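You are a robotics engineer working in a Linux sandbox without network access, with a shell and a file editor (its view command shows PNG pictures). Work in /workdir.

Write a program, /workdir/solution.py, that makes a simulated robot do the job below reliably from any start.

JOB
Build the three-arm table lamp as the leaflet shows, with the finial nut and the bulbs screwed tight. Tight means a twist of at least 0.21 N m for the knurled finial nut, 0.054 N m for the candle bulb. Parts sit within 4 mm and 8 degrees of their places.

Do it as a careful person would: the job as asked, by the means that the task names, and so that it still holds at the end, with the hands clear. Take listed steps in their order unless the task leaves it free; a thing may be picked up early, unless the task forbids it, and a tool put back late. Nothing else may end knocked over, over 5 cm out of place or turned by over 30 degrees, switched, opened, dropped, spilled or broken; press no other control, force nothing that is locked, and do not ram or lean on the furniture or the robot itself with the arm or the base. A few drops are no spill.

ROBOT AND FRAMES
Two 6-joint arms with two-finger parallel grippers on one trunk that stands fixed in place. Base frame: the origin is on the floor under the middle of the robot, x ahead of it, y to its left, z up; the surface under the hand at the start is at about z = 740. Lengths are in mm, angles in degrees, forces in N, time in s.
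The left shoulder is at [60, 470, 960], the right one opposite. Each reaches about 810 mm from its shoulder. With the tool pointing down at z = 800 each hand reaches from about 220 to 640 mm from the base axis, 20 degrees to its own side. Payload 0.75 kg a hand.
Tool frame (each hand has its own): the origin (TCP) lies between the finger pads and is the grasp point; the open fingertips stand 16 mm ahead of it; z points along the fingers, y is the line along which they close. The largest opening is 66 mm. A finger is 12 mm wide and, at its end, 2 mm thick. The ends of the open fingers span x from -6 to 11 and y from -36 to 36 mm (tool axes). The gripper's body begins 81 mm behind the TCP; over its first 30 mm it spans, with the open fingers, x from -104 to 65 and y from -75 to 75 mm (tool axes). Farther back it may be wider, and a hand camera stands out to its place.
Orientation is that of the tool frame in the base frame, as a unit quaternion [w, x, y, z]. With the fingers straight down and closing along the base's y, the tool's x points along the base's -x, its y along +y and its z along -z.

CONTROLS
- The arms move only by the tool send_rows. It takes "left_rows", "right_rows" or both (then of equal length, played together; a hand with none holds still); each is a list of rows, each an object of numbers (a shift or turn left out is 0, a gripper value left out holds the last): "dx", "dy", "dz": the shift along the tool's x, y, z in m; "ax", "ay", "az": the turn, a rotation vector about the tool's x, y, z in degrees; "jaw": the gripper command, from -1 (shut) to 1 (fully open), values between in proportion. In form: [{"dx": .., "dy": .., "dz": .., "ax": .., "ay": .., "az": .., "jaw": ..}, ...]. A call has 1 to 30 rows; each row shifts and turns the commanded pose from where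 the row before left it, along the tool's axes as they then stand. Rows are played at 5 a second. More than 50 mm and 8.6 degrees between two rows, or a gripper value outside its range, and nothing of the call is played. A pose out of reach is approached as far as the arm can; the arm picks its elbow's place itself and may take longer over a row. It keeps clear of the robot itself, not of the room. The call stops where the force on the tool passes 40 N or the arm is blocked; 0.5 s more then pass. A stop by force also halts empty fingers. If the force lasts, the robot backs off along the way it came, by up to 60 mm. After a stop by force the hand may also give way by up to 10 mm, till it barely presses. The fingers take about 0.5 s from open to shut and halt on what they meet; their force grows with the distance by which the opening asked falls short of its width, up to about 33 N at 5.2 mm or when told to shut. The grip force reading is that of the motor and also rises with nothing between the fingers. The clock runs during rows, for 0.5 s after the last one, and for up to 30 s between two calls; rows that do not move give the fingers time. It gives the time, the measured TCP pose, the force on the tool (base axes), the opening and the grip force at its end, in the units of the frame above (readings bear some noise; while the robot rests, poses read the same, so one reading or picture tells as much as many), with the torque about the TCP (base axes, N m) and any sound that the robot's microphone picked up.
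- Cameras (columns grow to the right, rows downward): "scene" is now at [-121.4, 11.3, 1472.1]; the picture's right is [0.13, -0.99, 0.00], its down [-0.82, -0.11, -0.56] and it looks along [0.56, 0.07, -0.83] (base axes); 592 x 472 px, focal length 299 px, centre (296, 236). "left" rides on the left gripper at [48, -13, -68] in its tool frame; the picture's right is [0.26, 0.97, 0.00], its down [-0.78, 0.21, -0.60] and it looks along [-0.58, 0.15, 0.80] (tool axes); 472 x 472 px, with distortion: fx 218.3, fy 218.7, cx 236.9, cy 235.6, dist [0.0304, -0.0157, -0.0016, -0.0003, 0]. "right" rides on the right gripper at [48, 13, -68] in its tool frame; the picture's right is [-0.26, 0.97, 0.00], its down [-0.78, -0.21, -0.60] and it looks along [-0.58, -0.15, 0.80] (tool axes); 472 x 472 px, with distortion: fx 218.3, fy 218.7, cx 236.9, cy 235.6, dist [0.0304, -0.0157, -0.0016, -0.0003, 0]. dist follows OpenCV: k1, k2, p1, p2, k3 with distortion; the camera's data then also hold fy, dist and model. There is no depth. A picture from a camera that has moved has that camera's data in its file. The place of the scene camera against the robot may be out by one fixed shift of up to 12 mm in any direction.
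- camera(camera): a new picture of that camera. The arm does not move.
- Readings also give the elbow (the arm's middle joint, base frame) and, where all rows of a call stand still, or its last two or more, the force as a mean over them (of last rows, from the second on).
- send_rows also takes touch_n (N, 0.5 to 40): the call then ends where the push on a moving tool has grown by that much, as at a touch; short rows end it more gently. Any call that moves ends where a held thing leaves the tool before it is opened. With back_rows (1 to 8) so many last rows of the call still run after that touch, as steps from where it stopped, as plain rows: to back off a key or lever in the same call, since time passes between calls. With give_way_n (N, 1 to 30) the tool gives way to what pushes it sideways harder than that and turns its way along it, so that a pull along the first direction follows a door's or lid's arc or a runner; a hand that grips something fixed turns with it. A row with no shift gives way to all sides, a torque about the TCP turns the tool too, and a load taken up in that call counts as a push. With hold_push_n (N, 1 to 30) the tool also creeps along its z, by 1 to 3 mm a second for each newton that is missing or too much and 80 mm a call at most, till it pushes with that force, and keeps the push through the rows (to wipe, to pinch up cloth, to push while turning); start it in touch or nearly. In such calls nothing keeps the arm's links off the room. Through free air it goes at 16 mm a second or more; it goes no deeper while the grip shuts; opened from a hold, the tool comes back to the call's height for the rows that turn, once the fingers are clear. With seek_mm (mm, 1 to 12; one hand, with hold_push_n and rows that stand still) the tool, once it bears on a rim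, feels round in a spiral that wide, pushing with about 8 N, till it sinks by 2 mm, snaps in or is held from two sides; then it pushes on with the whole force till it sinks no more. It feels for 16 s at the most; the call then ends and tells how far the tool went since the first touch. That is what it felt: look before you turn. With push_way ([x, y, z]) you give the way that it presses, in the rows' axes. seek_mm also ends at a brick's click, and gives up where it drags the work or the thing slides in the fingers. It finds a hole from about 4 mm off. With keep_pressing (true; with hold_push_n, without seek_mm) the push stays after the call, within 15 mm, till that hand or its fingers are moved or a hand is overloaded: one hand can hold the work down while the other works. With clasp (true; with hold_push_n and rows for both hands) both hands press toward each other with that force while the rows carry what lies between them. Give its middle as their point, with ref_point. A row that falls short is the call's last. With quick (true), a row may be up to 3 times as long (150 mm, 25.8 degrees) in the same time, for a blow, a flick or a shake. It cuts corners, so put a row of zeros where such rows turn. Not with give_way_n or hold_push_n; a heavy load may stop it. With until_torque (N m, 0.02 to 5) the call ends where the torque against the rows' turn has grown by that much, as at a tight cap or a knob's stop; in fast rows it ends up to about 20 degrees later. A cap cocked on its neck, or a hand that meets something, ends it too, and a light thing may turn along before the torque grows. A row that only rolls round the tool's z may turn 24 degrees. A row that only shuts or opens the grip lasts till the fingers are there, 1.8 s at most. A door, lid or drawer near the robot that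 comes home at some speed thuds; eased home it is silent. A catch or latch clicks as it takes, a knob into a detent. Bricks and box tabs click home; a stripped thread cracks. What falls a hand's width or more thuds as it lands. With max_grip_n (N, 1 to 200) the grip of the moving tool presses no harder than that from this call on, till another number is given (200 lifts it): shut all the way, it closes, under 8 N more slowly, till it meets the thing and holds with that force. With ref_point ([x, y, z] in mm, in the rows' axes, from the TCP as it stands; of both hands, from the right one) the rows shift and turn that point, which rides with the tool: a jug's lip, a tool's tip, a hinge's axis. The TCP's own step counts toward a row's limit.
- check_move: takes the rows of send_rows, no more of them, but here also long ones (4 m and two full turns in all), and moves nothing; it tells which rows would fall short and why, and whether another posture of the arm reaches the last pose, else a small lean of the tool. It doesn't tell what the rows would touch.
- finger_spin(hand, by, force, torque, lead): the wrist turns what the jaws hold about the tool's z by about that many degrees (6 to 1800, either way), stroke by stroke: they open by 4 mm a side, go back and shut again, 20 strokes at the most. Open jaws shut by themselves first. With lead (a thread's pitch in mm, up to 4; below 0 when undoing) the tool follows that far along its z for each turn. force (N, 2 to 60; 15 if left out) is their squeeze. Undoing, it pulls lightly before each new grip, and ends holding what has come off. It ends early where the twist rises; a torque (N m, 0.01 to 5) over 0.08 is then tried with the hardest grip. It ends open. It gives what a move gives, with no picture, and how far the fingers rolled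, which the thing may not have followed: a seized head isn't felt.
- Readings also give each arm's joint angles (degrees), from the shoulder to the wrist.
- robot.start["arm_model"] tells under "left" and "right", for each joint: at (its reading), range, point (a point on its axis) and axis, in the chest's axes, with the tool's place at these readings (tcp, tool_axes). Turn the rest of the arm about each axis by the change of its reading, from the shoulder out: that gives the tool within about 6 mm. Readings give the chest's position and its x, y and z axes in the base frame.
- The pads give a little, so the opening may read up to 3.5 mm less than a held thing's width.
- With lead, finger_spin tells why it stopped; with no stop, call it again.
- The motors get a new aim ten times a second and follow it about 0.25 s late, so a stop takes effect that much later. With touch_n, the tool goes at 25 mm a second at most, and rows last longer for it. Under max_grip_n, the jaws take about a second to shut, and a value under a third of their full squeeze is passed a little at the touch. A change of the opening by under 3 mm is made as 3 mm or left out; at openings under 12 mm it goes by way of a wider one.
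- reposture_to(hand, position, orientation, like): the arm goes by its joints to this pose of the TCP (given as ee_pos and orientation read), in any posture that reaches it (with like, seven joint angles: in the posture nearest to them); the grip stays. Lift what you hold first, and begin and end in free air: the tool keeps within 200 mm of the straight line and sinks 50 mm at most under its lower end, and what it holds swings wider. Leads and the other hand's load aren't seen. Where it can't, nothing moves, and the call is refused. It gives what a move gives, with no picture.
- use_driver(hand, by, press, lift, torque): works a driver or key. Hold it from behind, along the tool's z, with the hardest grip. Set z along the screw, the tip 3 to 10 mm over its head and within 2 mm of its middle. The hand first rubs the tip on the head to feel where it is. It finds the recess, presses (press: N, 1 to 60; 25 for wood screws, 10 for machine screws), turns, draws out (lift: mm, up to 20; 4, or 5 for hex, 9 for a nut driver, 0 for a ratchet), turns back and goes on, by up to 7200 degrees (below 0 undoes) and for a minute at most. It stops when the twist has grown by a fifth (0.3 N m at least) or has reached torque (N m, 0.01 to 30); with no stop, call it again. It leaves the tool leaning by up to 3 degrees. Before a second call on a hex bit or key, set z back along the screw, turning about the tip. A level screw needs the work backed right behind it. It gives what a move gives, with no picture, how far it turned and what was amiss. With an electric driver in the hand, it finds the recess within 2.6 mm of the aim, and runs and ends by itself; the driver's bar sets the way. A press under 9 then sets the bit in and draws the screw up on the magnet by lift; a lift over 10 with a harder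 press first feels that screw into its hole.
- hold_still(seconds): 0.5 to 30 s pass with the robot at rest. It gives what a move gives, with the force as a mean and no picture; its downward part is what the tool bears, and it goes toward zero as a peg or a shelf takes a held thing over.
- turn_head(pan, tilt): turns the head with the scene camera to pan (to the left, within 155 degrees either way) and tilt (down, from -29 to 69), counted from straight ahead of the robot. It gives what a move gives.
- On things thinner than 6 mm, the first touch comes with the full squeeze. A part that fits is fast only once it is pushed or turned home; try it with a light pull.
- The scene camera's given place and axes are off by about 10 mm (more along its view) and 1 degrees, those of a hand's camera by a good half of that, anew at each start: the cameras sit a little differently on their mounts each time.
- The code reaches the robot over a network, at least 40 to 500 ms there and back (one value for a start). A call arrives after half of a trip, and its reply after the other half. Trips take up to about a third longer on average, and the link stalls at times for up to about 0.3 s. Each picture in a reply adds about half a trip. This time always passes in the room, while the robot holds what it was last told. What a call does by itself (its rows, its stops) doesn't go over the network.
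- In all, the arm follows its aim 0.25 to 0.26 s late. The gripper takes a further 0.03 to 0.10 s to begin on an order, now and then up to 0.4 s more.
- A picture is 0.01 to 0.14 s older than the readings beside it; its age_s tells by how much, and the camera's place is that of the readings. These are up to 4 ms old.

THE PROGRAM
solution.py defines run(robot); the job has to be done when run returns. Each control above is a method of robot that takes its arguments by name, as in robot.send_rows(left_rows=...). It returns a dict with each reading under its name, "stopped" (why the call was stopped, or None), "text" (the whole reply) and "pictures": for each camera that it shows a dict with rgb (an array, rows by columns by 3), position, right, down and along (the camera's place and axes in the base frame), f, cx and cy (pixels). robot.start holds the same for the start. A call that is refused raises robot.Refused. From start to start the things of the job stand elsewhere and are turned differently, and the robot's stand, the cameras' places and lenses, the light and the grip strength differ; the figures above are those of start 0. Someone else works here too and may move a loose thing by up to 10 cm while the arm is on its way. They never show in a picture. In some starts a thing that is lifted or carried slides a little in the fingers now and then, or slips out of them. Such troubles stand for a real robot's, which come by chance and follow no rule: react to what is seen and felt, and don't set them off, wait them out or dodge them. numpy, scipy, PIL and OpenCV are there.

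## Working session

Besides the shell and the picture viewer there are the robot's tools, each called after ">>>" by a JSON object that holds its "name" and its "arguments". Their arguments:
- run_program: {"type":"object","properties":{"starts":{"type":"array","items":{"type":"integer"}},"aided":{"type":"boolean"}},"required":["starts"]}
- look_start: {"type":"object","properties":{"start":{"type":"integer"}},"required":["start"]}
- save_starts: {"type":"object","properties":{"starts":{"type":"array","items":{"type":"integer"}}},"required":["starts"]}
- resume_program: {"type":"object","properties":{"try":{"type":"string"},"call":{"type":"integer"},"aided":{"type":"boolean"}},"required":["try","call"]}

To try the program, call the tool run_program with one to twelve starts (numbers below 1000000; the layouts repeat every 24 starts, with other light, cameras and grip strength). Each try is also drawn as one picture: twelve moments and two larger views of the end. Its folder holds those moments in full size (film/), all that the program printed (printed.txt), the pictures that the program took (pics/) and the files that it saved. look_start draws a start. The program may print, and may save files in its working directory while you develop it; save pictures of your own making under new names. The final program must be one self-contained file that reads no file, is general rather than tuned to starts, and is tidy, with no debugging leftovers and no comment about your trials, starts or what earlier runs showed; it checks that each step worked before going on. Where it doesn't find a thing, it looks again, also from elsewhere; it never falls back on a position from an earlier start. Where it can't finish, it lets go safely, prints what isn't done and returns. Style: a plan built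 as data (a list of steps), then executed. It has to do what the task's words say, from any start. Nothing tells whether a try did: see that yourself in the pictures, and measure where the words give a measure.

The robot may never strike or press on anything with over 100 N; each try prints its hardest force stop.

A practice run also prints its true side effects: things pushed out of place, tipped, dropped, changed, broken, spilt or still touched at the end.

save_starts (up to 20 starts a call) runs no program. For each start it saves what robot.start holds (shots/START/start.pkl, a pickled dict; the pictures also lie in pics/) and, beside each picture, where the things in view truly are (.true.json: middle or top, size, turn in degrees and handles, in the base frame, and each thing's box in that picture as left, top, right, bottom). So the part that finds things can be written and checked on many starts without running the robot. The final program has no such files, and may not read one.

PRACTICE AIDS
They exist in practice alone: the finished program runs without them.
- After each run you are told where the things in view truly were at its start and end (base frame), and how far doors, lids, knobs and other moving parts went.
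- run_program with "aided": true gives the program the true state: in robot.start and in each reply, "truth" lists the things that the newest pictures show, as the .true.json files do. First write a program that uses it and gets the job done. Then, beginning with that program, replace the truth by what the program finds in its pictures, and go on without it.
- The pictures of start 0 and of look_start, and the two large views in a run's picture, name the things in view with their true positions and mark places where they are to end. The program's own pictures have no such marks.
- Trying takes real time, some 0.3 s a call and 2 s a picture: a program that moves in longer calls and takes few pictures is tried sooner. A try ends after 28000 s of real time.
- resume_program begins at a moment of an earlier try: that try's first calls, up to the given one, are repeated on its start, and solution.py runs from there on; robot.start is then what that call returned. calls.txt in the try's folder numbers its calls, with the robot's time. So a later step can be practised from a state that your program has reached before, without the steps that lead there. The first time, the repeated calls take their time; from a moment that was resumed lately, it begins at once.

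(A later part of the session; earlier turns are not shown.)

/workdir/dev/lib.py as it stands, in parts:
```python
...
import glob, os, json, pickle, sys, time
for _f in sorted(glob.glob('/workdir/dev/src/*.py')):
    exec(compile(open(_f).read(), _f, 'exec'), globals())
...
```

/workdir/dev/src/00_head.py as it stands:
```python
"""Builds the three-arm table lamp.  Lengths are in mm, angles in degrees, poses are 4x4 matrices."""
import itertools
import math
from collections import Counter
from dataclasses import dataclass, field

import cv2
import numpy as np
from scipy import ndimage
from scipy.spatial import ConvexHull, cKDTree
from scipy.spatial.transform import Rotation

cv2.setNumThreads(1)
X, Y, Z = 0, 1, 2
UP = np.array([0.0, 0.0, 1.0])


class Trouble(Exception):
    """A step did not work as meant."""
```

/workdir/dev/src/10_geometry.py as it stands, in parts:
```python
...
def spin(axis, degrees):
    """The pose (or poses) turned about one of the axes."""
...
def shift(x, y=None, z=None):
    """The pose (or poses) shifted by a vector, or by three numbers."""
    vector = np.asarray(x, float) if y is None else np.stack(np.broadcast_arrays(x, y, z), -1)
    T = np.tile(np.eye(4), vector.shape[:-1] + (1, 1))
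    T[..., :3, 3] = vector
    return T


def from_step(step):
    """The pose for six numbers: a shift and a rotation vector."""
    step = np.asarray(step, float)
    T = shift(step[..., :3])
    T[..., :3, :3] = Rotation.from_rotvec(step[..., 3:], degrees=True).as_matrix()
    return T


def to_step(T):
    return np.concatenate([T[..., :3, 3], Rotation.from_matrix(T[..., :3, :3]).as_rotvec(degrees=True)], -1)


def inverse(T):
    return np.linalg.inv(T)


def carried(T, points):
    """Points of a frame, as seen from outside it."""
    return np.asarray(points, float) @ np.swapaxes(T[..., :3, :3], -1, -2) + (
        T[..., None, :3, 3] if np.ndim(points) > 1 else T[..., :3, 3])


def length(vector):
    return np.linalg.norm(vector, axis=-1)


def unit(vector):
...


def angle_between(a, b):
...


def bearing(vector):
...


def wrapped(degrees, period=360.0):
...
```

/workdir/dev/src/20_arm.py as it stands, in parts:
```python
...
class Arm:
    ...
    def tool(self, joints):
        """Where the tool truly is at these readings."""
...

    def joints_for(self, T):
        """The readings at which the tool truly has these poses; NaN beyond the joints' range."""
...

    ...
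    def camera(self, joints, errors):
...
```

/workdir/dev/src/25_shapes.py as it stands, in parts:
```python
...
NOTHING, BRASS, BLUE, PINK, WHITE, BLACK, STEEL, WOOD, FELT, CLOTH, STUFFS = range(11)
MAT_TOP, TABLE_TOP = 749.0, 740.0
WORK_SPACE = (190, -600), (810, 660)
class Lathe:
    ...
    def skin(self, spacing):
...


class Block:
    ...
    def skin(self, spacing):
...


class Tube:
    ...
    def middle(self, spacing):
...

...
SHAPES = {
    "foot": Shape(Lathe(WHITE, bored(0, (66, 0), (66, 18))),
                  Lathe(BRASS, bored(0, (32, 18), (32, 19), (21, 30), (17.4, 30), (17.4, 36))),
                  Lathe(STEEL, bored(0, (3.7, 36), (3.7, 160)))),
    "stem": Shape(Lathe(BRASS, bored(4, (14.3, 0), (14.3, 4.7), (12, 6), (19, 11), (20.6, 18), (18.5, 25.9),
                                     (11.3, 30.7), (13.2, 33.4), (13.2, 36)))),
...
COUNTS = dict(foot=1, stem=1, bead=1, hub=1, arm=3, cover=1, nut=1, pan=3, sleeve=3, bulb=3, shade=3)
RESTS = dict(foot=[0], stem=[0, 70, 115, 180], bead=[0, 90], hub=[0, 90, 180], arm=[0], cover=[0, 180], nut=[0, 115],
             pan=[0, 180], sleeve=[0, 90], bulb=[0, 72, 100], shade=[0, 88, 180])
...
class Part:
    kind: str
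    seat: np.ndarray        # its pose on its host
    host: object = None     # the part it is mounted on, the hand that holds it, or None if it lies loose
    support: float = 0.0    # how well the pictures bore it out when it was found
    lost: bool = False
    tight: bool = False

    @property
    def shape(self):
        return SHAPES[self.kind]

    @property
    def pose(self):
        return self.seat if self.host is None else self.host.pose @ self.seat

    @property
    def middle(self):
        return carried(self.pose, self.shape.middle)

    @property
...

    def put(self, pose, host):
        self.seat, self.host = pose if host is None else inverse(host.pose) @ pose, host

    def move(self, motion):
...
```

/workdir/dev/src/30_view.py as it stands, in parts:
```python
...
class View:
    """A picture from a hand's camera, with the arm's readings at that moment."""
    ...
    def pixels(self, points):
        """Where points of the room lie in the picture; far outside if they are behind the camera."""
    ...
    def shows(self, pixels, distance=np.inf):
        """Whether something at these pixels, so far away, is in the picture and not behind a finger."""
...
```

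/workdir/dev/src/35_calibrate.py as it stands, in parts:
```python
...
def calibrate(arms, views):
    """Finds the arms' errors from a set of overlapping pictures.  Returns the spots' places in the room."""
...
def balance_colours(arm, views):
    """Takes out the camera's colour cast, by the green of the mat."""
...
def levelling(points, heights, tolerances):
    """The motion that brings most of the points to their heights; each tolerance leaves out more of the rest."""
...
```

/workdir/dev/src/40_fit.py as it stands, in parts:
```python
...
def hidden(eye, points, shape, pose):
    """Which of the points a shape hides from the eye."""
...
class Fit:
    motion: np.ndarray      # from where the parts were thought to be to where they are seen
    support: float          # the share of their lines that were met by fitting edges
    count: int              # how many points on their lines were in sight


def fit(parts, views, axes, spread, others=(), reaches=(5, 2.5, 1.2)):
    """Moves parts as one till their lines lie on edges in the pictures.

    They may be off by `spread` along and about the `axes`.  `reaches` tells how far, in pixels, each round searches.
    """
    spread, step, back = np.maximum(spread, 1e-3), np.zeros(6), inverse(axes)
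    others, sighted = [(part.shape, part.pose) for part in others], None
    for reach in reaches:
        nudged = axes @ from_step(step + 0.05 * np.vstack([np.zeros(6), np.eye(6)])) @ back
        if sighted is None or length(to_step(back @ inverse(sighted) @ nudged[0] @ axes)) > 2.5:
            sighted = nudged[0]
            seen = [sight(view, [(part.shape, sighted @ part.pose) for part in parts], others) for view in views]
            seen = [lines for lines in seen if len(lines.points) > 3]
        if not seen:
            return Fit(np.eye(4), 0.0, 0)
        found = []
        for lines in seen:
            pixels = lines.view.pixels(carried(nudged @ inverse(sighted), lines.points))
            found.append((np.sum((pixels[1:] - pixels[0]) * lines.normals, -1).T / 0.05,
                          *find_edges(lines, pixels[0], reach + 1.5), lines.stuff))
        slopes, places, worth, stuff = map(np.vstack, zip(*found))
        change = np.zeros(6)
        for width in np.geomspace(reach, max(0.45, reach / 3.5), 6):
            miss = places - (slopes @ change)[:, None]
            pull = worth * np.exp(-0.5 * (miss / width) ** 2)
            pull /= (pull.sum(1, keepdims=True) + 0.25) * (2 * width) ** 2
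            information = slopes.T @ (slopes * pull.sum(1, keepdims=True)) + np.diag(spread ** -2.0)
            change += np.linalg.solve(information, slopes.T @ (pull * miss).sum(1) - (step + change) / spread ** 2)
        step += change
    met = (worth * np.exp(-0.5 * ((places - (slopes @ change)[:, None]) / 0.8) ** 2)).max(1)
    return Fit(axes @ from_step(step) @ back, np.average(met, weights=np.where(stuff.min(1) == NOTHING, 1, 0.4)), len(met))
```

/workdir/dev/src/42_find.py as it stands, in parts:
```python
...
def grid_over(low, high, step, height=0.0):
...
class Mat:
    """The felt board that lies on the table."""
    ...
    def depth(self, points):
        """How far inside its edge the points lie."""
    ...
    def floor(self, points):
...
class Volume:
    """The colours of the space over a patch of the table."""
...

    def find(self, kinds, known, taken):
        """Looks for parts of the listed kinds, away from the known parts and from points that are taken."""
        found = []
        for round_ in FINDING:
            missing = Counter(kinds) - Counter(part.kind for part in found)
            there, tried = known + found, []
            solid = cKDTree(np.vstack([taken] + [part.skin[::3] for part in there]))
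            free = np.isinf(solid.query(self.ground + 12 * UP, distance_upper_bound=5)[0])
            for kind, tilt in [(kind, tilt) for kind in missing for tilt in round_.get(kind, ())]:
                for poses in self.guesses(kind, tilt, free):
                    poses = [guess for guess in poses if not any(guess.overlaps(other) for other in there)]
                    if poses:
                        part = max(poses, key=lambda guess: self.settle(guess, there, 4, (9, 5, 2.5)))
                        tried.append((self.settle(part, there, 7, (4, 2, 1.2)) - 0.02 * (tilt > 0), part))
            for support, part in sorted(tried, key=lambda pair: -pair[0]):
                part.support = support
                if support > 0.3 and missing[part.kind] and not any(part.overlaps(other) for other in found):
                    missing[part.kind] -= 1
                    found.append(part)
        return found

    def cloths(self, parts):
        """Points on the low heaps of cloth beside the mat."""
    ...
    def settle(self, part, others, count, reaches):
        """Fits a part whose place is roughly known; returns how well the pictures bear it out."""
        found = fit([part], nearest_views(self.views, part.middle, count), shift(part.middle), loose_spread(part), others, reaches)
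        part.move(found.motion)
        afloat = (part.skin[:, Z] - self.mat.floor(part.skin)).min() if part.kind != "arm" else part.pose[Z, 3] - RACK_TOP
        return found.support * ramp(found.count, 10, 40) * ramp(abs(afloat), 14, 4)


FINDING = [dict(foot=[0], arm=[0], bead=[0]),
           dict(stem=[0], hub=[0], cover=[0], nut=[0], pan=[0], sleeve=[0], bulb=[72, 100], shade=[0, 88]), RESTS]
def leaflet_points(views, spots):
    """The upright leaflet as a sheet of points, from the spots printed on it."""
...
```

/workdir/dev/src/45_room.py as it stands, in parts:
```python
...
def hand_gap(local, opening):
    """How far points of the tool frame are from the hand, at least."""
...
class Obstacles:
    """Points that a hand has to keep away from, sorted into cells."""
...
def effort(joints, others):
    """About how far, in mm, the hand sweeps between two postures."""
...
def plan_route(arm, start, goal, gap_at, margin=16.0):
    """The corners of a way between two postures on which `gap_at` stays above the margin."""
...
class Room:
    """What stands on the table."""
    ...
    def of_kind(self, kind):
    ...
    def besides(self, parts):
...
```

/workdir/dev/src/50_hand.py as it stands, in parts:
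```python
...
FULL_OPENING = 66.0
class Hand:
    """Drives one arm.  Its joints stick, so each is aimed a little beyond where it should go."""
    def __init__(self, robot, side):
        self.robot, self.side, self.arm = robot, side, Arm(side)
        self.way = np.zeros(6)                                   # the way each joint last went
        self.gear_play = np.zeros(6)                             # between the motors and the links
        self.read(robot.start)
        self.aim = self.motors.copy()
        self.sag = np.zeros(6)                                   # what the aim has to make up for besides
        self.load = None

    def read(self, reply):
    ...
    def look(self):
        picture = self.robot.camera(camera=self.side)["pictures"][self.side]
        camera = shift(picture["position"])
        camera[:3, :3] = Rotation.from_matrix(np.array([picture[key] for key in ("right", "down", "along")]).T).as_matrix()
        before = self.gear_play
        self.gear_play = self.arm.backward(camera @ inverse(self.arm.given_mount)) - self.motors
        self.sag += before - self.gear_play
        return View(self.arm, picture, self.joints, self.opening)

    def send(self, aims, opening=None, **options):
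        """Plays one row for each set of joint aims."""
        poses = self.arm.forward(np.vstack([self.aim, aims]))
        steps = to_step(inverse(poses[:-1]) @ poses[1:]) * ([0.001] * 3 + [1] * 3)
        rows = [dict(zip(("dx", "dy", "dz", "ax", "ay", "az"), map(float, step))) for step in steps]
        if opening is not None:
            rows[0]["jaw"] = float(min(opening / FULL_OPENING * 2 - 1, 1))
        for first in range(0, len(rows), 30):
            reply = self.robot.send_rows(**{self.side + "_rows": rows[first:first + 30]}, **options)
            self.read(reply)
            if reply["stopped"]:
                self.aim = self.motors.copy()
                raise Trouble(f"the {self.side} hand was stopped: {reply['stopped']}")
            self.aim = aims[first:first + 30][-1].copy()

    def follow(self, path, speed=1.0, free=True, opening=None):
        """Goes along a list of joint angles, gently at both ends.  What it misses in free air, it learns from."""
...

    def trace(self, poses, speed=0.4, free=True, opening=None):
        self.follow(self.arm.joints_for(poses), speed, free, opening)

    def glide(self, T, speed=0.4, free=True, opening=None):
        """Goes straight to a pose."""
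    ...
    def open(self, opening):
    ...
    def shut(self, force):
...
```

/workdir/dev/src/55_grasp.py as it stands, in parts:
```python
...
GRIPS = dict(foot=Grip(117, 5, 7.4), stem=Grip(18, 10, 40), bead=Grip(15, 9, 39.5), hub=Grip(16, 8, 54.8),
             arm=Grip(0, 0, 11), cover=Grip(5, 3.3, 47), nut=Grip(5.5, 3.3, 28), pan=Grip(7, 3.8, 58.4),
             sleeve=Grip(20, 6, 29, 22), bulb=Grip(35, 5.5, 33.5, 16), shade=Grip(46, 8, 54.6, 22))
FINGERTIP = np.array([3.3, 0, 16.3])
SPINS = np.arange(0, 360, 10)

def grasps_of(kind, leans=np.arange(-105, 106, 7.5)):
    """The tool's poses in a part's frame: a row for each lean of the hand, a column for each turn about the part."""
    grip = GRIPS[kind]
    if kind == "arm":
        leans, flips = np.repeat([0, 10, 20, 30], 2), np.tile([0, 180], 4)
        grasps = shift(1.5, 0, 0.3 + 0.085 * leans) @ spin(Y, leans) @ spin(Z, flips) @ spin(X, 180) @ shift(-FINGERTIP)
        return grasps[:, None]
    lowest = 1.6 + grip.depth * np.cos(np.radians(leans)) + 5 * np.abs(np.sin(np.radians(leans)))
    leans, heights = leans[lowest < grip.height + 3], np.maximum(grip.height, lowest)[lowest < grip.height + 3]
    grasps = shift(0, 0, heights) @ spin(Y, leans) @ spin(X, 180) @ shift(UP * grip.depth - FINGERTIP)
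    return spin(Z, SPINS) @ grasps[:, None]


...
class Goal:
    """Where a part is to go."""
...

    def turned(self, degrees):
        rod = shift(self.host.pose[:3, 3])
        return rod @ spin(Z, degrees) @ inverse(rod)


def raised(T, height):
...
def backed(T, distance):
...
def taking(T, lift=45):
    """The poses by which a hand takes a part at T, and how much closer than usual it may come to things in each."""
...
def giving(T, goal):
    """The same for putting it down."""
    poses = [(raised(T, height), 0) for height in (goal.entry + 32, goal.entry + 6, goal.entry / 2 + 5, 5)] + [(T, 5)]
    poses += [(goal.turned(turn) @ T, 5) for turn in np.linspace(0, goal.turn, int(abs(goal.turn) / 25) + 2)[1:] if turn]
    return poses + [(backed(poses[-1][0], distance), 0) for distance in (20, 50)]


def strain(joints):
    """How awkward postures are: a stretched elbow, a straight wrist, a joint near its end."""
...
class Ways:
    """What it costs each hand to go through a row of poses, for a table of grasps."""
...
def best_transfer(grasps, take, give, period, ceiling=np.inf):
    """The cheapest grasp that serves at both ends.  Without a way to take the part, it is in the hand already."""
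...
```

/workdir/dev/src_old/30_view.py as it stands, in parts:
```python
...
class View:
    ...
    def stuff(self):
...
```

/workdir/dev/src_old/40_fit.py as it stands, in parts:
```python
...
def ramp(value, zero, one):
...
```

```bash
cd /workdir/dev; python3 - <<'EOF'
import re
def sub(f,a,b,n=1):
    s=open(f).read(); assert a in s,(f,a); open(f,'w').write(s.replace(a,b) if n==0 else s.replace(a,b,n))
# fit: leaps
sub('src/40_fit.py','''def fit(parts, views, axes, spread, others=(), reaches=(5, 2.5, 1.2)):
    """Moves parts as one till their lines lie on edges in the pictures.

    They may be off by `spread` along and about the `axes`.  `reaches` tells how far, in pixels, each round searches.
    """
    spread, step, back = np.maximum(spread, 1e-3), np.zeros(6), inverse(axes)
''','''def fit(parts, views, axes, spread, others=(), reaches=(5, 2.5, 1.2), leap=np.zeros(6)):
    """Moves parts as one till their lines lie on edges in the pictures.

    They may be off by `spread` along and about the `axes`, after a first leap.
    `reaches` tells how far, in pixels, each round searches.
    """
    spread, step, back = np.maximum(spread, 1e-3), np.array(leap, float), inverse(axes)
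''')
sub('src/40_fit.py','- (step + change) / spread ** 2)','- (step + change - leap) / spread ** 2)')
sub('src/40_fit.py','return Fit(np.eye(4), 0.0, 0)','return Fit(np.zeros(6), np.eye(4), 0.0, 0)')
sub('src/40_fit.py','''    return Fit(axes @ from_step(step) @ back, np.average(met, weights=np.where(stuff.min(1) == NOTHING, 1, 0.4)), len(met))''',
'''    support = np.average(met, weights=np.where(stuff.min(1) == NOTHING, 1, 0.4)) * ramp(len(met), 10, 40)
    return Fit(step, axes @ from_step(step) @ back, support, len(met))


def leaps_along(*spans):
    """Leaps on a grid; each span is one of the six ways to move, and the amounts to try."""
    return [sum(np.eye(6)[way] * amount for (way, _), amount in zip(spans, amounts))
            for amounts in itertools.product(*[amounts for _, amounts in spans])]


def best_fit(parts, views, axes, spread, others, leaps, enough):
    """Fits the parts where they should be, and also after each of the leaps if that isn't borne out well enough."""
    best = fit(parts, views, axes, spread, others, (7, 4, 2, 1.2))
    if best.support < enough and leaps:
        tried = [fit(parts, views[-1:], axes, 1.5 * np.array(spread), others, (9, 4, 2), leap) for leap in leaps]
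        other = fit(parts, views, axes, spread, others, (4, 2, 1.2), max(tried, key=lambda found: found.support).step)
        if other.support > best.support + 0.05:
            return other
    return best''')
sub('src/40_fit.py','''    motion: np.ndarray      # from where the parts were thought to be to where they are seen
''','''    step: np.ndarray        # from where the parts were thought to be to where they are seen, along the given axes
    motion: np.ndarray      # the same in the room
''')
sub('src/42_find.py','found.support * ramp(found.count, 10, 40) * ramp','found.support * ramp')
# hand
sub('src/50_hand.py','''rows[0]["jaw"]''','''rows[max(len(rows) - 4, 0)]["jaw"]''')
sub('src/50_hand.py','''        """Plays one row for each set of joint aims."""''','''        """Plays one row for each set of joint aims, and sets the fingers during the last ones."""''')
sub('src/50_hand.py','''    def trace(self, poses, speed=0.4, free=True, opening=None):
        self.follow(self.arm.joints_for(poses), speed, free, opening)

    def glide(self, T, speed=0.4, free=True, opening=None):''','''    def trace(self, poses, speed=0.4, free=True):
        self.follow(self.arm.joints_for(poses), speed, free)

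    def glide(self, T, speed=0.4, free=True):''')
sub('src/50_hand.py','''speed, free, opening)

    def swing''','''speed, free)

    def twirl(self, centre, degrees, rise=0.0, speed=0.8, free=False):
        """Turns about the upright line through a point, rising by so much."""
        shares = np.linspace(0, 1, int(abs(degrees) / 4) + 2)[1:]
        self.trace(shift(0, 0, rise * shares) @ turned_about(centre, degrees * shares) @ self.pose, speed, free)

    def swing''')
sub('src/50_hand.py','''        self.load = None
''','''        self.load = None                                         # the part it holds
        self.way_out = None                                      # where it can back off to from a tight place
''')
sub('src/10_geometry.py','''def from_step(step):''','''def turned_about(centre, degrees):
    """The motion (or motions) about the upright line through a point."""
    return shift(centre) @ spin(Z, degrees) @ shift(-centre)


def from_step(step):''')
sub('src/00_head.py','dataclass, field','dataclass, replace')
# grasps
sub('src/55_grasp.py','''
    def turned(self, degrees):
        rod = shift(self.host.pose[:3, 3])
        return rod @ spin(Z, degrees) @ inverse(rod)
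''','')
sub('src/55_grasp.py','''    poses += [(goal.turned(turn) @ T, 5) for turn in np.linspace(0, goal.turn, int(abs(goal.turn) / 25) + 2)[1:] if turn]
''','''    if goal.turn:
        turns = np.linspace(0, goal.turn, int(abs(goal.turn) / 25) + 2)[1:]
        poses += [(turned_about(goal.host.pose[:3, 3], turn) @ T, 5) for turn in turns]
''')
sub('src/55_grasp.py','''        return grasps[:, None]
''','''        return grasps[hand_gap(carried(inverse(grasps), SHAPES[kind].skin), FULL_OPENING).min(1) > 3, None]
''')
sub('src/55_grasp.py','def grasps_of(kind, leans=np.arange(-105, 106, 7.5)):','@functools.cache\ndef grasps_of(kind):')
sub('src/55_grasp.py','    grip = GRIPS[kind]\n','    grip, leans = GRIPS[kind], np.arange(-105, 106, 7.5)\n')
sub('src/00_head.py','import itertools','import functools\nimport itertools')
EOF
cat > src/60_planner.py <<'EOF'


# ------------------------------------------------------------------ planning

# For each part: what it is mounted on, where it sits there, and how far above that it meets its host.
HOLE, SOCKET = 18.0, 82.0
MOUNTS = dict(stem=("foot", (0, 0, 36), 124), bead=("foot", (0, 0, 72), 88), hub=("foot", (0, 0, 102), 58),
              arm=("hub", (HOLE, 0, 27), 20.8), cover=("foot", (0, 0, 136), 24), nut=("foot", (0, 0, 158), 2),
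              pan=("arm", (SOCKET, 0, 10), 34), sleeve=("arm", (SOCKET, 0, 13.4), 30.6),
              bulb=("arm", (SOCKET, 0, 39.3), 4.7), shade=("arm", (SOCKET, 0, 13.4), 87))
THIRDS = np.array([0, 120, 240])
FOOT_RADIUS, LAMP_RADIUS = 66.0, 116.0
EASY_TRANSFER, STOPOVER_COST = 40.0, 25.0


def excess(value, easy, limit):
    """A cost that begins where a value is no longer easy, and is 10 at its limit."""
    return 10 * np.maximum(0, (value - easy) / (limit - easy)) ** 3


def level_distance(points, others):
    """From each of the points to the nearest of the others, as seen from above."""
    return cKDTree(others[:, :2]).query(points[..., :2])[0]


def girth(part):
    return length((part.skin - part.middle)[:, :2]).max()


class Planner:
    """Chooses hands, grasps and places.  It moves nothing."""

    def __init__(self, room, hands):
        self.room, self.hands = room, hands
        self.foot = room.of_kind("foot")[0]

    def spans(self, points):
        """How far the points are from each hand's shoulder, as seen from above."""
        return length((points[..., None, :] - [hand.arm.shoulder for hand in self.hands])[..., :2])

    def nearest_hand(self, point):
        return self.hands[self.spans(point).argmin()]

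    def loose(self):
        return [part for part in self.room.besides([self.foot]) if part.host is None]

    # Where the lamp is built.

    def facings(self, sites):
        """For each site, the bearing of a lamp arm at which the hands reach all sockets best, and what that costs."""
        facings = np.arange(0, 120, 5)
        spans = self.spans(sites[..., None, None, :] + (HOLE + SOCKET) * spin(Z, facings[:, None] + THIRDS)[..., :3, X])
        costs = (excess(spans.min(-1), 500, 548) + 0.2 * excess(spans.max(-1), 640, 760)).sum(-1)
        return facings[costs.argmin(-1)], costs.min(-1)

    def lane(self, sites):
        return np.linspace(self.foot.pose[:3, 3], sites, 12, axis=-2)

    def blocks(self, part, sites, radius):
        """Whether a part is in the foot's lane to each site, or within a radius of the site."""
        gaps = length((self.lane(sites) - part.middle)[..., :2]) - girth(part)
        return (gaps.min(-1) < FOOT_RADIUS + 8) | (gaps[..., -1] < radius)

    def site(self):
        """Where the foot should stand for a hand to reach the nut and each bulb from straight above."""
        sites = grid_over((320, -260), (600, 260), 6, MAT_TOP).reshape(-1, 3)
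        sites = sites[self.room.mat.depth(sites) > 35]
        spans, low = self.spans(sites), self.room.fixed[self.room.fixed[:, Z] < MAT_TOP + 60]
        costs = (self.facings(sites)[1] + excess(spans.min(-1), 500, 548) + excess(spans[:, 1], 540, 620)
                 + excess(-self.room.mat.depth(sites), -FOOT_RADIUS - 5, -42)
                 + excess(-level_distance(self.lane(sites), low).min(-1), -FOOT_RADIUS - 30, -FOOT_RADIUS - 8)
                 + 0.01 * length(sites - self.foot.pose[:3, 3])
                 + sum(1.5 * self.blocks(part, sites, LAMP_RADIUS) for part in self.loose() if part.kind != "arm"))
        return sites[costs.argmin()]

    def built_at(self, site):
        """Points on the lamp as it will stand at the site with its arms."""
        hub = shift(site + MOUNTS["hub"][1]) @ spin(Z, self.facings(site)[0])
        return np.vstack([carried(shift(site), SHAPES["foot"].skin), carried(hub, SHAPES["hub"].skin),
                          *carried(hub @ spin(Z, THIRDS) @ shift(MOUNTS["arm"][1]), SHAPES["arm"].skin)])

    def later_obstacles(self, part, site):
        return Obstacles(np.vstack([self.room.points([part, *self.room.family(self.foot)]), self.built_at(site)]),
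                         self.room.floor)

    def later_cost(self, part, pose, obstacles):
        """How hard it will be to take the part from this pose; the nut has to be taken from straight above."""
        ways = self.ways_to_take(part, pose, obstacles, 1.5 if part.kind == "nut" else 0.08)
        return best_transfer(grasps_of(part.kind), ways, ways, 360, 200).cost / 2

    def in_the_way(self, part, site):
        """Whether a loose part would stop the foot's slide, or be hard to take once the lamp has its arms."""
        if part.kind == "arm":
            return False
        if self.blocks(part, site, FOOT_RADIUS + 15):
            return True
        at_risk = part.kind == "nut" or part.kind != "hub" and self.blocks(part, site, 280)
        return at_risk and self.later_cost(part, part.pose, self.later_obstacles(part, site)) > 20

    def place_aside(self, part, site):
        """A place on the mat where the part is out of the way and easy to take."""
        obstacles, options = self.later_obstacles(part, site), []
        taken = np.vstack([self.room.points([part]), self.built_at(site), carried(shift(self.lane(site)), self.foot.shape.skin[::9]).reshape(-1, 3)])
        for goal in self.free_places(part, taken, lambda spots: 0.02 * length(spots - site) + 0.01 * length(spots - part.middle)
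                                     + excess(self.spans(spots).min(-1), 500, 600)):
            later = self.later_cost(part, goal.pose, obstacles)
            if later < 18:
                options.append((later + min(self.direct(part, goal).cost, EASY_TRANSFER + STOPOVER_COST), goal))
                if options[-1][0] < 20 or len(options) == 5:
                    break
        if not options:
            raise Trouble(f"no room to set the {part.kind} aside")
        return min(options, key=lambda option: option[0])[1]

    def free_places(self, part, taken, dislike):
        """Places on the mat that are clear of the taken points, the better ones first."""
        spots = grid_over((215, -450), (660, 450), 10, MAT_TOP).reshape(-1, 3)
        seats = [np.eye(4)]
        if part.kind == "bulb":
            seats = shift(0, 0, 17) @ spin(Z, np.arange(0, 360, 90)) @ spin(Y, 90) @ shift(-part.shape.middle)
        radius = length(carried(seats[0], part.shape.skin)[:, :2]).max()
        room = level_distance(spots, taken[::3]) - radius
        costs = np.where((room > 10) & (self.room.mat.depth(spots) > radius + 6), dislike(spots) + excess(-room, -50, -10), np.inf)
        for _ in range(24):
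            if np.isfinite(costs.min()):
                spot = spots[costs.argmin()]
                costs[length(spots - spot) < 35] = np.inf
                yield from (Goal(None, shift(spot) @ seat, period=360 if part.kind == "bulb" else 10) for seat in seats)

    # Where the parts go.

    def goal(self, kind):
        """The next free place on the lamp for a part of this kind."""
        host_kind, seat, entry = MOUNTS[kind]
        hosts = [part for part in self.room.family(self.foot) if part.kind == host_kind]
        mounted = [part for part in self.room.family(self.foot) if part.kind == kind]
        if host_kind == "arm":
            supply = self.nearest_hand(np.mean([part.middle for part in self.room.of_kind(kind) if part not in mounted], 0))
            free = [arm for arm in hosts if not any(part.host is arm for part in mounted)]
            farthest = max(free, key=lambda arm: length(carried(arm.pose, seat) - supply.arm.shoulder))
            return Goal(farthest, shift(seat), entry)
        # The arms go in on the side of the right shoulder, and each is used to turn the next hole there.
        site, host = self.foot.pose[:3, 3], hosts[0]
        ahead = bearing(self.hands[1].arm.shoulder - site) + 60 - bearing(host.pose[:3, X])
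        if kind == "hub":
            return Goal(host, shift(seat) @ spin(Z, ahead), entry, 120)
        if kind == "arm":
            free = [turn for turn in THIRDS if all(abs(wrapped(turn - bearing(arm.seat[:3, 3]))) > 60 for arm in mounted)]
            hole = min(free, key=lambda turn: abs(wrapped(turn - ahead)))
            turn = wrapped(ahead - hole, 120) - 120
            if len(free) == 1:
                turn = wrapped(self.facings(site)[0] - bearing(host.pose[:3, X]) + 50, 120) - 50
            return Goal(host, spin(Z, hole) @ shift(seat), entry, 360, turn if abs(turn) > 4 else 0)
        return Goal(host, shift(seat), entry, turn=-220 if kind == "nut" else 0)

    # How they get there.

    def ways_to_take(self, part, pose, obstacles, lean_cost=0.08):
        return Ways(self.hands, taking(pose @ grasps_of(part.kind)), GRIPS[part.kind].width, obstacles, lean_cost)

    def ways_to_give(self, part, goal, grasps, hands):
        turning = self.room.family(goal.host)[1:] if part.kind == "arm" else []
        return Ways(hands, giving(goal.pose @ grasps, goal), GRIPS[part.kind].width,
                    self.room.obstacles([part, *turning]), 0.04)

    def direct(self, part, goal, ceiling=np.inf):
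        """The best transfer of a part, from the hand or from where it lies, straight to a goal."""
        if part.host in self.hands:
            grasps = spin(Z, SPINS)[None] @ inverse(part.seat)
            return best_transfer(grasps, None, self.ways_to_give(part, goal, grasps, [part.host]), goal.period, ceiling)
        grasps, take = grasps_of(part.kind), self.ways_to_take(part, part.pose, self.room.obstacles([part]))
        return best_transfer(grasps, take, self.ways_to_give(part, goal, grasps, self.hands), goal.period, ceiling)

    def next_leg(self, part, goal):
        """How to move a part toward a goal, and where to: there, or to a place where it can be taken anew."""
        best, leg = self.direct(part, goal), goal
        if best.cost > EASY_TRANSFER and part.kind != "arm":
            grasps, obstacles, total = grasps_of(part.kind), self.room.obstacles([part]), best.cost
            give = self.ways_to_give(part, goal, grasps, self.hands)
            hands = self.spans(part.middle).argmin(), self.spans(goal.pose[:3, 3]).argmin()
            for stop in self.free_places(part, self.room.points([part]), lambda spots: excess(
                    self.spans(spots)[:, hands], 480, 680).sum(1) + 0.01 * length(spots - part.middle)):
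                first = self.direct(part, stop, total - STOPOVER_COST)
                if first.hand:
                    take = self.ways_to_take(part, stop.pose, obstacles)
                    second = best_transfer(grasps, take, give, goal.period, total - STOPOVER_COST - first.cost)
                    if second.hand:
                        best, leg, total = first, stop, first.cost + second.cost + STOPOVER_COST
                if total < STOPOVER_COST + EASY_TRANSFER and leg is not goal:
                    break
        if not best.hand:
            raise Trouble(f"no way to bring the {part.kind} to its place")
        return best, leg

    def slide(self, site):
        """How to draw the foot to the site by its rod."""
        grasps, way = grasps_of("foot"), site - self.foot.pose[:3, 3]
        T = self.foot.pose @ grasps
        stops = [backed(T, 65), backed(T, 30), T, shift(way / 2) @ T, shift(way) @ T, backed(shift(way) @ T, 50)]
        ways = Ways(self.hands, [(pose, 0) for pose in stops], GRIPS["foot"].width,
                    self.room.obstacles(self.room.family(self.foot)), 0.08)
        transfer = best_transfer(grasps, ways, ways, 360)
        if not transfer.hand:
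            raise Trouble("no way to draw the foot nearer")
        return transfer

    # Where to look from.

    def viewpoint(self, hand, view, goal, T):
        """A pose near T from which the camera sees, past the held part, what that is to be put on."""
        part, entry = hand.load, carried(goal.pose, UP * goal.entry)
        marks = goal.host.skin[np.argsort(length(goal.host.skin - entry))[:150:3]]
        offsets = np.array([0, 15, -15, 30, -30, 45, -45])
        poses = shift(np.outer(offsets, unit(np.cross(T[:3, Y], UP)))) @ T
        joints = hand.arm.joints_for(poses)
        usable = np.isfinite(strain(joints))
        usable[usable] = self.room.obstacles([part]).gap(hand.arm, joints[usable], hand.opening, part.seat_skin) > 10
        shown = []
        for points in carried(view.tool @ inverse(poses), marks):
            shown.append(np.mean(view.shows(view.pixels(points)) & ~hidden(view.eye, points, part.shape, view.tool @ part.seat)))
        return poses[np.argmax(usable * (1 + np.array(shown) - 0.005 * np.abs(offsets)))]

    def outlooks(self, hand, point, count, distance=150):
        """Postures from which the camera sees a point from different sides."""
        leans = np.arange(-45, 46, 15)[:, None]
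        poses = (shift(point) @ spin(Z, SPINS[::3]) @ spin(Y, leans + 180) @ shift(0.45 * distance, 0, -distance)).reshape(-1, 4, 4)
        joints = hand.arm.joints_for(poses)
        joints = joints[strain(joints) < 4]
        if len(joints):
            joints = joints[self.room.obstacles().gap(hand.arm, joints, FULL_OPENING) > 25]
        eyes, chosen = hand.arm.camera(joints, hand.arm.errors)[:, :3, 3], []
        worth = 150 - angle_between(eyes - point, UP)
        for _ in range(min(count, len(joints))):
            chosen.append(np.argmax(worth - 0.08 * effort(joints, joints[chosen[-1]] if chosen else hand.joints)))
            worth = np.minimum(worth, length(eyes - eyes[chosen[-1]]))
        return joints[chosen]
EOF
cat > src/70_job.py <<'EOF'


# ------------------------------------------------------------------ handling the parts

# Joint angles, the same for either arm: well above the table, and from which the cameras see all of it.
PARKED = np.array([0.0, -22.0, 108.0, 0.0, 94.0, 0.0])
SURVEY = np.array([[17, -5, 119, -35, 51, -132], [25, 27, 69, -32, 95, -71], [36, 8, 98, -29, 85, -69],
                   [16, 43, 36, 23, 114, -50], [-25, -4, 111, 37, 85, -4], [30, 22, 70, 18, 82, -7],
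                   [59, -10, 112, -20, 86, 7], [44, 13, 84, -8, 74, 25], [26, 32, 65, 37, 98, 27],
                   [22, 21, 88, 61, 50, 77], [24, 39, 51, 41, 87, 99], [34, 10, 96, 33, 48, 138]], float)
SEEN, WELL_SEEN = 0.25, 0.4                                              # shares of a part's lines that must show
AIMS = [(0, 0, 0), (0, 0, 0), (1.8, 0, 0), (-0.9, 1.6, 0), (-0.9, -1.6, 0)]   # where to try when a part won't go on


class Worker:
    """Finds, takes and puts down parts, and checks each of these by sight and feel."""

    def __init__(self, robot):
        self.hands = [Hand(robot, side) for side in ("left", "right")]
        self.room = self.planner = self.foot = None

    # Getting about.

    def swing(self, hand, joints, opening=None):
        obstacles, load = self.room.obstacles([hand.load]), hand.load and hand.load.seat_skin
        hand.swing(plan_route(hand.arm, hand.joints, joints, lambda way: obstacles.gap(hand.arm, way, hand.opening, load)),
                   opening)

    def park(self, hand):
        if effort(hand.joints, PARKED) > 40:
            self.swing(hand, PARKED)

    def travel(self, hand, joints, opening=None):
        """Takes a hand to a posture, with the other one out of its way."""
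        if np.isnan(joints).any():
            raise Trouble(f"the {hand.side} hand can't reach there")
        self.park(self.hands[hand is self.hands[0]])
        self.swing(hand, joints, opening)

    def back_out(self, hand, speed=0.4):
        way_out, hand.way_out = hand.way_out, None
        if way_out is not None:
            hand.glide(way_out, speed)

    # Looking.

    def look_from(self, hand, postures):
        views = []
        for joints in postures:
            try:
                self.travel(hand, joints, FULL_OPENING)
            except Trouble:
                continue
            views.append(hand.look())
        return views

    def search(self, part):
        """Looks for a part that isn't where it was: first near there, then all over the table."""
        near = np.array([*part.middle[:2], MAT_TOP])
        hand = self.planner.nearest_hand(near)
        views = self.look_from(hand, self.planner.outlooks(hand, near, 5, 190))
        for patch, enough in (((near - 150, near + 150), WELL_SEEN + 0.05), (WORK_SPACE, 0)):
            if patch is WORK_SPACE:
                views += [view for hand in self.hands for view in self.look_from(hand, SURVEY)]
            known = self.room.besides(self.room.family(part))
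            found = Volume(views, self.room.mat, *patch).find([part.kind], known, self.room.fixed, [RESTS])
            if found and found[0].support > enough:
                part.put(found[0].pose, None)
                part.lost = False
                return
        raise Trouble(f"the {part.kind} isn't to be found")

    def locate(self, part, views):
        """Measures a part that lies on the table."""
        tilt = 0.3 if part.pose[Z, Z] > 0.995 else 5
        spread = [3, 3, 1 if tilt < 1 else 3, tilt, tilt, 3 if part.kind in ("hub", "arm") else 0]
        axes, family = part.pose @ shift(part.shape.middle), self.room.family(part)
        leaps = [np.r_[leap[:3] @ axes[:3, :3], 0, 0, 0] for leap in leaps_along((X, (-9, 0, 9)), (Y, (-9, 0, 9)))]
        found = best_fit(family, views, axes, spread, self.room.besides(family), leaps, WELL_SEEN)
        if found.support < SEEN:
            part.lost = True
            raise Trouble(f"the {part.kind} isn't where it was")
        part.move(found.motion)

    def locate_lamp(self, views, point, host=None, turns=()):
        """Measures the lamp, most exactly at this point, and then the host's play on it."""
        lamp, axes = self.room.family(self.foot), shift(point)
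        turning = 1.5 if any(part.kind == "hub" for part in lamp) else 0
        leaps = [to_step(inverse(axes) @ turned_about(self.foot.middle, turn) @ axes) for turn in turns]
        found = best_fit(lamp, views, axes, [2, 2, 1.5, 0.4, 0.4, turning], self.room.besides(lamp),
                         leaps or leaps_along((X, (-8, 0, 8)), (Y, (-8, 0, 8))), 1 if leaps else WELL_SEEN - 0.1)
        self.foot.move(axes @ from_step(found.step * [1, 1, 1, 0, 0, 1]) @ inverse(axes))
        if host not in (None, self.foot):
            family = self.room.family(host)
            spread = [0.4, 0.4, 0.4, 0.8, 0.8, 2] if host.kind == "hub" else [0.3, 0.3, 0.4, 0, 0.4, 1.5]
            host.move(fit(family, views, host.pose, spread, self.room.besides(family), (3, 1.5, 1.2)).motion)
        return found.support

    def examine(self, hand):
        """Measures how the held part sits in the fingers.  Returns the picture."""
        part, view = hand.load, hand.look()
        if hand.opening < GRIPS[part.kind].width * 0.6:
            raise Trouble(f"the {part.kind} has left the fingers")
        axes = hand.pose @ shift(FINGERTIP - UP * GRIPS[part.kind].depth)
        found = best_fit([part], [view], axes, [1.5, 0.5, 1.5, 1, 3, 1], self.room.besides([part]),
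                         leaps_along((X, (-5, 0, 5)), (Z, (-5, 0, 5)), (4, (-12, 0, 12))), WELL_SEEN)
        if found.support > SEEN:
            part.move(found.motion)
        return view

    # Taking and putting down.

    def close_on(self, part, transfer):
        """Comes up to a part, measuring it on the way, and grips it."""
        hand, grip, views = transfer.hand, GRIPS[part.kind], []
        self.travel(hand, hand.arm.joints_for(backed(part.pose @ transfer.grasp, 65)), transfer.openings[0])
        hand.way_out = hand.pose
        for distance in (30, 10, 0):
            views.append(hand.look())
            self.locate(part, views)
            hand.glide(backed(part.pose @ transfer.grasp, distance), free=distance > 0)
        hand.shut(grip.force)
        if not -5 < hand.opening - grip.width < 3.5:
            hand.open(transfer.openings[0])
            raise Trouble(f"the fingers didn't close on the {part.kind}")

    def take(self, part, transfer):
        hand = transfer.hand
        self.close_on(part, transfer)
        part.put(part.pose, hand)
        hand.load, hand.way_out = part, raised(hand.pose, 45)
        self.back_out(hand, 0.15)
        return self.examine(hand)

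    def let_go(self, hand, opening):
        hand.glide(hand.pose, free=False)
        hand.open(opening)
        hand.load, hand.way_out = None, backed(hand.pose, 50)
        self.back_out(hand)

    def set_down(self, hand, goal, opening):
        """Puts the held part on the mat."""
        part = hand.load
        self.travel(hand, hand.arm.joints_for(raised(goal.pose, 32) @ inverse(part.seat)))
        self.examine(hand)
        hand.way_out = hand.pose
        hand.glide(raised(goal.pose, 10) @ inverse(part.seat))
        hand.glide(raised(goal.pose, -3) @ inverse(part.seat), 0.12, free=False)
        self.examine(hand)
        part.put(shift((part.pose - goal.pose)[:3, 3] * [1, 1, 0]) @ goal.pose, None)
        self.let_go(hand, opening)
        self.locate(part, [hand.look()])

    def put_on(self, hand, goal, opening):
        """Lowers the held part onto its seat on the lamp, and turns it there if it is to be turned."""
        part = hand.load

        def at(height, aim=(0, 0, 0)):
            return shift(aim) @ raised(goal.pose, height) @ inverse(part.seat)

        def measure():
            views.append(self.examine(hand))
            self.locate_lamp(views[:1] + views[1:][-1:], carried(goal.pose, UP * goal.entry), goal.host)
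            return (part.pose - goal.pose)[:3, 3]

        views, viewpoint = [], self.planner.viewpoint(hand, hand.view, goal, at(goal.entry + 32))
        self.travel(hand, hand.arm.joints_for(viewpoint))
        measure()
        hand.glide(at(goal.entry + 28))
        for aim in AIMS:
            hand.way_out = at(goal.entry + 24)
            for above in (13, 4):
                hand.glide(at(goal.entry + above, aim))
                measure()
            hand.glide(at(max(goal.entry - 10, -4), aim), 0.1, free=False)
            off = measure()
            if goal.entry > 6 and off[Z] < goal.entry - 4:
                hand.glide(at(-4), 0.12 if goal.entry < 40 else 0.2, free=False)
                off = measure()
            if off[Z] < 2.5 and length(off[:2]) < 3:
                break
            self.back_out(hand, 0.2)
        else:
            raise Trouble(f"the {part.kind} won't go on")
        if goal.turn:
            hand.twirl(goal.host.pose[:3, 3], goal.turn, -0.005 * abs(goal.turn), 0.4)
            if part.kind == "arm":
                goal.host.move(turned_about(goal.host.pose[:3, 3], goal.turn))
        part.put(goal.pose, goal.host)
        self.let_go(hand, opening)
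        self.confirm(part, hand.look())

    def confirm(self, part, view):
        """Checks that a part which has been let go sits on its seat."""
        self.locate_lamp([view], part.middle, part.host)
        found = fit([part], [view], part.pose, [1.5, 1.5, 2, 2, 2, 2 * (part.kind in ("hub", "arm"))], self.room.besides([part]))
        if part.kind in ("hub", "arm"):
            part.move(turned_about(part.pose[:3, 3], found.step[5]))

    def bring(self, part, goal):
        """Takes a part to its goal, by way of the mat if no one grasp serves at both ends."""
        for _ in range(3):
            if part.host not in self.hands:
                self.take(part, self.planner.next_leg(part, goal)[0])
            transfer, leg = self.planner.next_leg(part, goal)
            place = self.put_on if leg.host else self.set_down
            place(transfer.hand, replace(leg, seat=leg.seat @ spin(Z, transfer.spin)), transfer.openings[1])
            if leg is goal:
                return
        raise Trouble(f"the {part.kind} doesn't get to its place")

    def regroup(self):
        """After trouble: backs out of tight places, and notes what has left the fingers."""
        for hand in self.hands:
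            if hand.load and hand.opening < GRIPS[hand.load.kind].width * 0.6:
                hand.load.put(hand.load.pose, None)
                hand.load.lost, hand.load = True, None
            self.back_out(hand, 0.25)
        for part in self.room.parts:
            if part.lost:
                self.search(part)


# ------------------------------------------------------------------ the job

@dataclass
class Thread:
    pitch: float
    home: float             # the part's height on its host when it is tight
    tips: float             # how high on the part the fingertips hold it
    force: float
    twist: float            # what it is tightened to, in N m
    stiffness: float        # how fast the twist grows at most, in N m per degree


THREADS = dict(nut=Thread(1.25, 150, 3, 200, 0.28, 0.0045), bulb=Thread(2.8, 30.6, 31, 14, 0.1, 0.0014))
STROKE = 280.0


class Job(Worker):
    """The steps of the plan.  Each can be begun anew after trouble, and does only what is left of it."""

    site = None

    def survey(self):
        """Looks all over the table with both hands, calibrates the arms from these pictures and finds the parts."""
        views = []
        for joints, hand in itertools.product(SURVEY, self.hands):
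            hand.swing([joints], FULL_OPENING)
            views.append(hand.look())
        arms = [hand.arm for hand in self.hands]
        spots = calibrate(arms, views)
        for arm in arms:
            balance_colours(arm, views)
        mat, leaflet = Mat(views), leaflet_points(views, spots)
        volume = Volume(views, mat, *WORK_SPACE)
        parts = volume.find(list(Counter(COUNTS).elements()), [], leaflet, FINDING)
        standing = [part for part in parts if part.kind not in ("arm", "shade") and part.pose[Z, Z] > 0.99]
        bottoms = np.array([part.pose[:3, 3] for part in standing])
        level = levelling(bottoms, mat.floor(bottoms), (4, 2, 1))
        for arm in arms:
            arm.level = level @ arm.level
        for part in parts:
            part.move(level)
        missing = Counter(COUNTS) - Counter(part.kind for part in parts)
        if missing["foot"]:
            raise Trouble("the foot isn't to be found")
        racks = [carried(shift(*part.pose[:2, 3], MAT_TOP) @ spin(Z, bearing(part.pose[:3, X])), SHAPES["rack"].skin)
                 for part in parts if part.kind == "arm"]
        fixed = np.vstack([leaflet, volume.cloths(parts), *racks])
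        parts += [Part(kind, shift(bottoms.mean(0)), lost=True) for kind in missing.elements()]
        self.room = Room(mat, parts, fixed)
        self.planner = Planner(self.room, self.hands)
        self.foot = self.planner.foot

    def mount(self, kind, count=1):
        """Sees to it that so many parts of this kind sit on the lamp."""
        spare = [part for part in self.room.of_kind(kind) if part not in self.room.family(self.foot)]
        if COUNTS[kind] - len(spare) < count:
            goal = self.planner.goal(kind)
            spare = [part for part in spare if part.host in self.hands] or spare
            self.bring(min(spare, key=lambda part: self.planner.direct(part, goal).cost), goal)

    def make_room(self):
        """Chooses where to go on building, and sets aside what would be in the way."""
        if self.site is None:
            self.site = self.planner.site()
        for part in [hand.load for hand in self.hands if hand.load] + self.planner.loose():
            if part.host or self.planner.in_the_way(part, self.site):
                self.bring(part, self.planner.place_aside(part, self.site))

    def draw_foot(self):
        """Slides the foot to the site by its rod."""
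        for _ in range(3):
            if length((self.site - self.foot.pose[:3, 3])[:2]) < 7:
                return
            transfer = self.planner.slide(self.site)
            hand = transfer.hand
            self.close_on(self.foot, transfer)
            before = hand.pose[:3, 3]
            try:
                hand.glide(shift((self.site - self.foot.pose[:3, 3]) * [1, 1, 0]) @ hand.pose, 0.2, free=False)
            finally:
                self.foot.move(shift((hand.pose[:3, 3] - before) * [1, 1, 0]))
                self.let_go(hand, transfer.openings[1])
            self.locate_lamp([hand.look()], self.foot.middle)

    def tighten(self, kind):
        """Screws home the part of this kind that was put on last, stroke by stroke."""
        for part in self.room.family(self.foot):
            if part.kind == kind and not part.tight:
                self.screw(part, THREADS[kind])

    def screw(self, part, thread):
        hand, opening = self.planner.nearest_hand(part.middle), GRIPS[part.kind].width + 12
        grasps = spin(Z, np.arange(0, 360, 5)) @ shift(0, 0, thread.tips) @ spin(X, 180) @ shift(-FINGERTIP)
        rolls = hand.arm.joints_for(shift(part.pose[:3, 3]) @ grasps)[:, 5] * hand.arm.signs[5]
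        if np.isnan(rolls).all():
            raise Trouble(f"the {part.kind} is out of reach from above")
        grasp, twists = grasps[np.nanargmin(np.abs(rolls + STROKE / 2))], []
        self.travel(hand, hand.arm.joints_for(shift(part.pose[:3, 3]) @ grasp), FULL_OPENING)
        for _ in range(int((part.seat[Z, 3] - thread.home) / thread.pitch * 360 / STROKE) + 5):
            self.follow_thread(part, thread, hand.look())
            hand.glide(shift(part.pose[:3, 3]) @ grasp)
            hand.shut(thread.force)
            try:
                turned = self.stroke(hand, part, thread, twists)
            finally:
                hand.open(opening)
            if part.tight:
                hand.open(FULL_OPENING)
                self.locate_lamp([hand.look()], part.middle, turns=range(-30, 11, 8))
                return
            hand.twirl(part.pose[:3, 3], turned, free=True)
        raise Trouble(f"the {part.kind} doesn't get tight")

    def follow_thread(self, part, thread, view):
        """Measures how far down its thread the part has come."""
        self.locate_lamp([view], part.middle, part.host)
        found = fit([part], [view], part.pose, [0.3, 0.3, 0.7, 0, 0, 0], self.room.besides([part]), (4, 2, 1.2))
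        part.seat = raised(part.seat, max(found.step[Z], thread.home - part.seat[Z, 3]))

    def stroke(self, hand, part, thread, twists):
        """Turns the gripped part clockwise, by less the more it resists.  Returns how far it has turned it."""
        turned, twist = 0.0, 0.0
        centre = carried(hand.pose, (inverse(hand.pose) @ part.pose)[:3, 3] * [1, 0, 1])
        while turned < STROKE - 8 and not part.tight:
            turn = min(np.clip((thread.twist - twist) / thread.stiffness, 10, 70), STROKE - turned)
            sinking = min(thread.pitch * turn / 360, part.seat[Z, 3] - thread.home)
            hand.twirl(centre, -turn, -sinking)
            part.seat, turned = raised(part.seat, -sinking), turned + turn
            twists.append(-hand.twist)
            twist = twists[-1] - min(np.median(twists), 0.05)
            part.tight = twist > thread.twist - 0.01 and part.seat[Z, 3] < thread.home + 3
        return turned

    def finish(self):
        for hand in self.hands:
            self.park(hand)

    def give_up(self):
        """Puts down what the hands hold, and takes them clear."""
        for hand in self.hands:
            if hand.load:
                self.bring(hand.load, self.planner.place_aside(hand.load, self.foot.pose[:3, 3]))
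        self.finish()


PLAN = [("survey",), ("mount", "stem"), ("mount", "bead"), ("make_room",), ("draw_foot",), ("mount", "hub"),
        *[("mount", "arm", count) for count in (1, 2, 3)], ("mount", "cover"), ("mount", "nut"), ("tighten", "nut"),
        *[("mount", kind, count) for kind in ("pan", "sleeve") for count in (1, 2, 3)],
        *[step for count in (1, 2, 3) for step in (("mount", "bulb", count), ("tighten", "bulb"))],
        *[("mount", "shade", count) for count in (1, 2, 3)], ("finish",)]
ATTEMPTS = 6


def carry_out(job, step):
    """Tries a step till it has worked."""
    for _ in range(ATTEMPTS):
        try:
            if job.room:
                job.regroup()
            getattr(job, step[0])(*step[1:])
            return True
        except Trouble as trouble:
            print("At", *step, "-", trouble)
    return False


def run(robot):
    job = Job(robot)
    for number, step in enumerate(PLAN):
        if not carry_out(job, step):
            print("Not done:", "; ".join(" ".join(map(str, left)) for left in PLAN[number:]))
            if job.room:
                carry_out(job, ("give_up",))
            return
    print("The lamp is built.")
EOF
python3 - <<'EOF'
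def sub(f,a,b,n=1):
    s=open(f).read(); assert a in s,(f,a); open(f,'w').write(s.replace(a,b,n))
import os; os.chdir('/workdir/dev')
sub('src/25_shapes.py','''    def put(self, pose, host):''','''    @property
    def seat_skin(self):
        return carried(self.seat, self.shape.skin[::7])

    def put(self, pose, host):''')
sub('src/42_find.py','def find(self, kinds, known, taken):','def find(self, kinds, known, taken, rounds):')
sub('src/42_find.py','for round_ in FINDING:','for round_ in rounds:')
sub('src/50_hand.py','''        return View(self.arm, picture, self.joints, self.opening)''','''        self.view = View(self.arm, picture, self.joints, self.opening)
        return self.view''')
sub('src/50_hand.py','''        self.load = None  ''','''        self.view = None                                         # its camera's newest picture
        self.load = None  ''')
EOF
python3 -c "
from lib import *
a=Arm('right'); T=shift(300,-470,1030)@spin(Z,180)@spin(X,180); print(a.joints_for(T), a.tool(PARKED)); print([a.tool(q)[:3,3] for q in SURVEY]); print(grasps_of('arm').shape, grasps_of('pan').shape)"
```

```text
[  0.   -22.32 118.18   0.    84.14   0.  ] [[  -1.      0.      0.    302.52]
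 [   0.      1.      0.   -470.  ]
 [  -0.      0.     -1.   1081.86]
 [   0.      0.      0.      1.  ]]
[array([ 440.62, -446.72,  974.81]), array([ 515.17, -374.07, 1002.74]), array([ 406.58, -337.41,  993.98]), array([ 516.44, -264.96, 1015.38]), array([ 378.87, -486.59, 1018.71]), array([ 452.97, -172.56, 1016.27]), array([ 260.11, -269.25, 1017.48]), array([ 405.99, -173.02, 1006.86]), array([ 421.98, -161.04,  992.69]), array([ 514.64, -142.01, 1008.98]), array([ 505.47, -128.45, 1004.87]), array([ 424.1 , -126.92, 1005.86])]
(7, 1, 4, 4) (29, 36, 4, 4)
```

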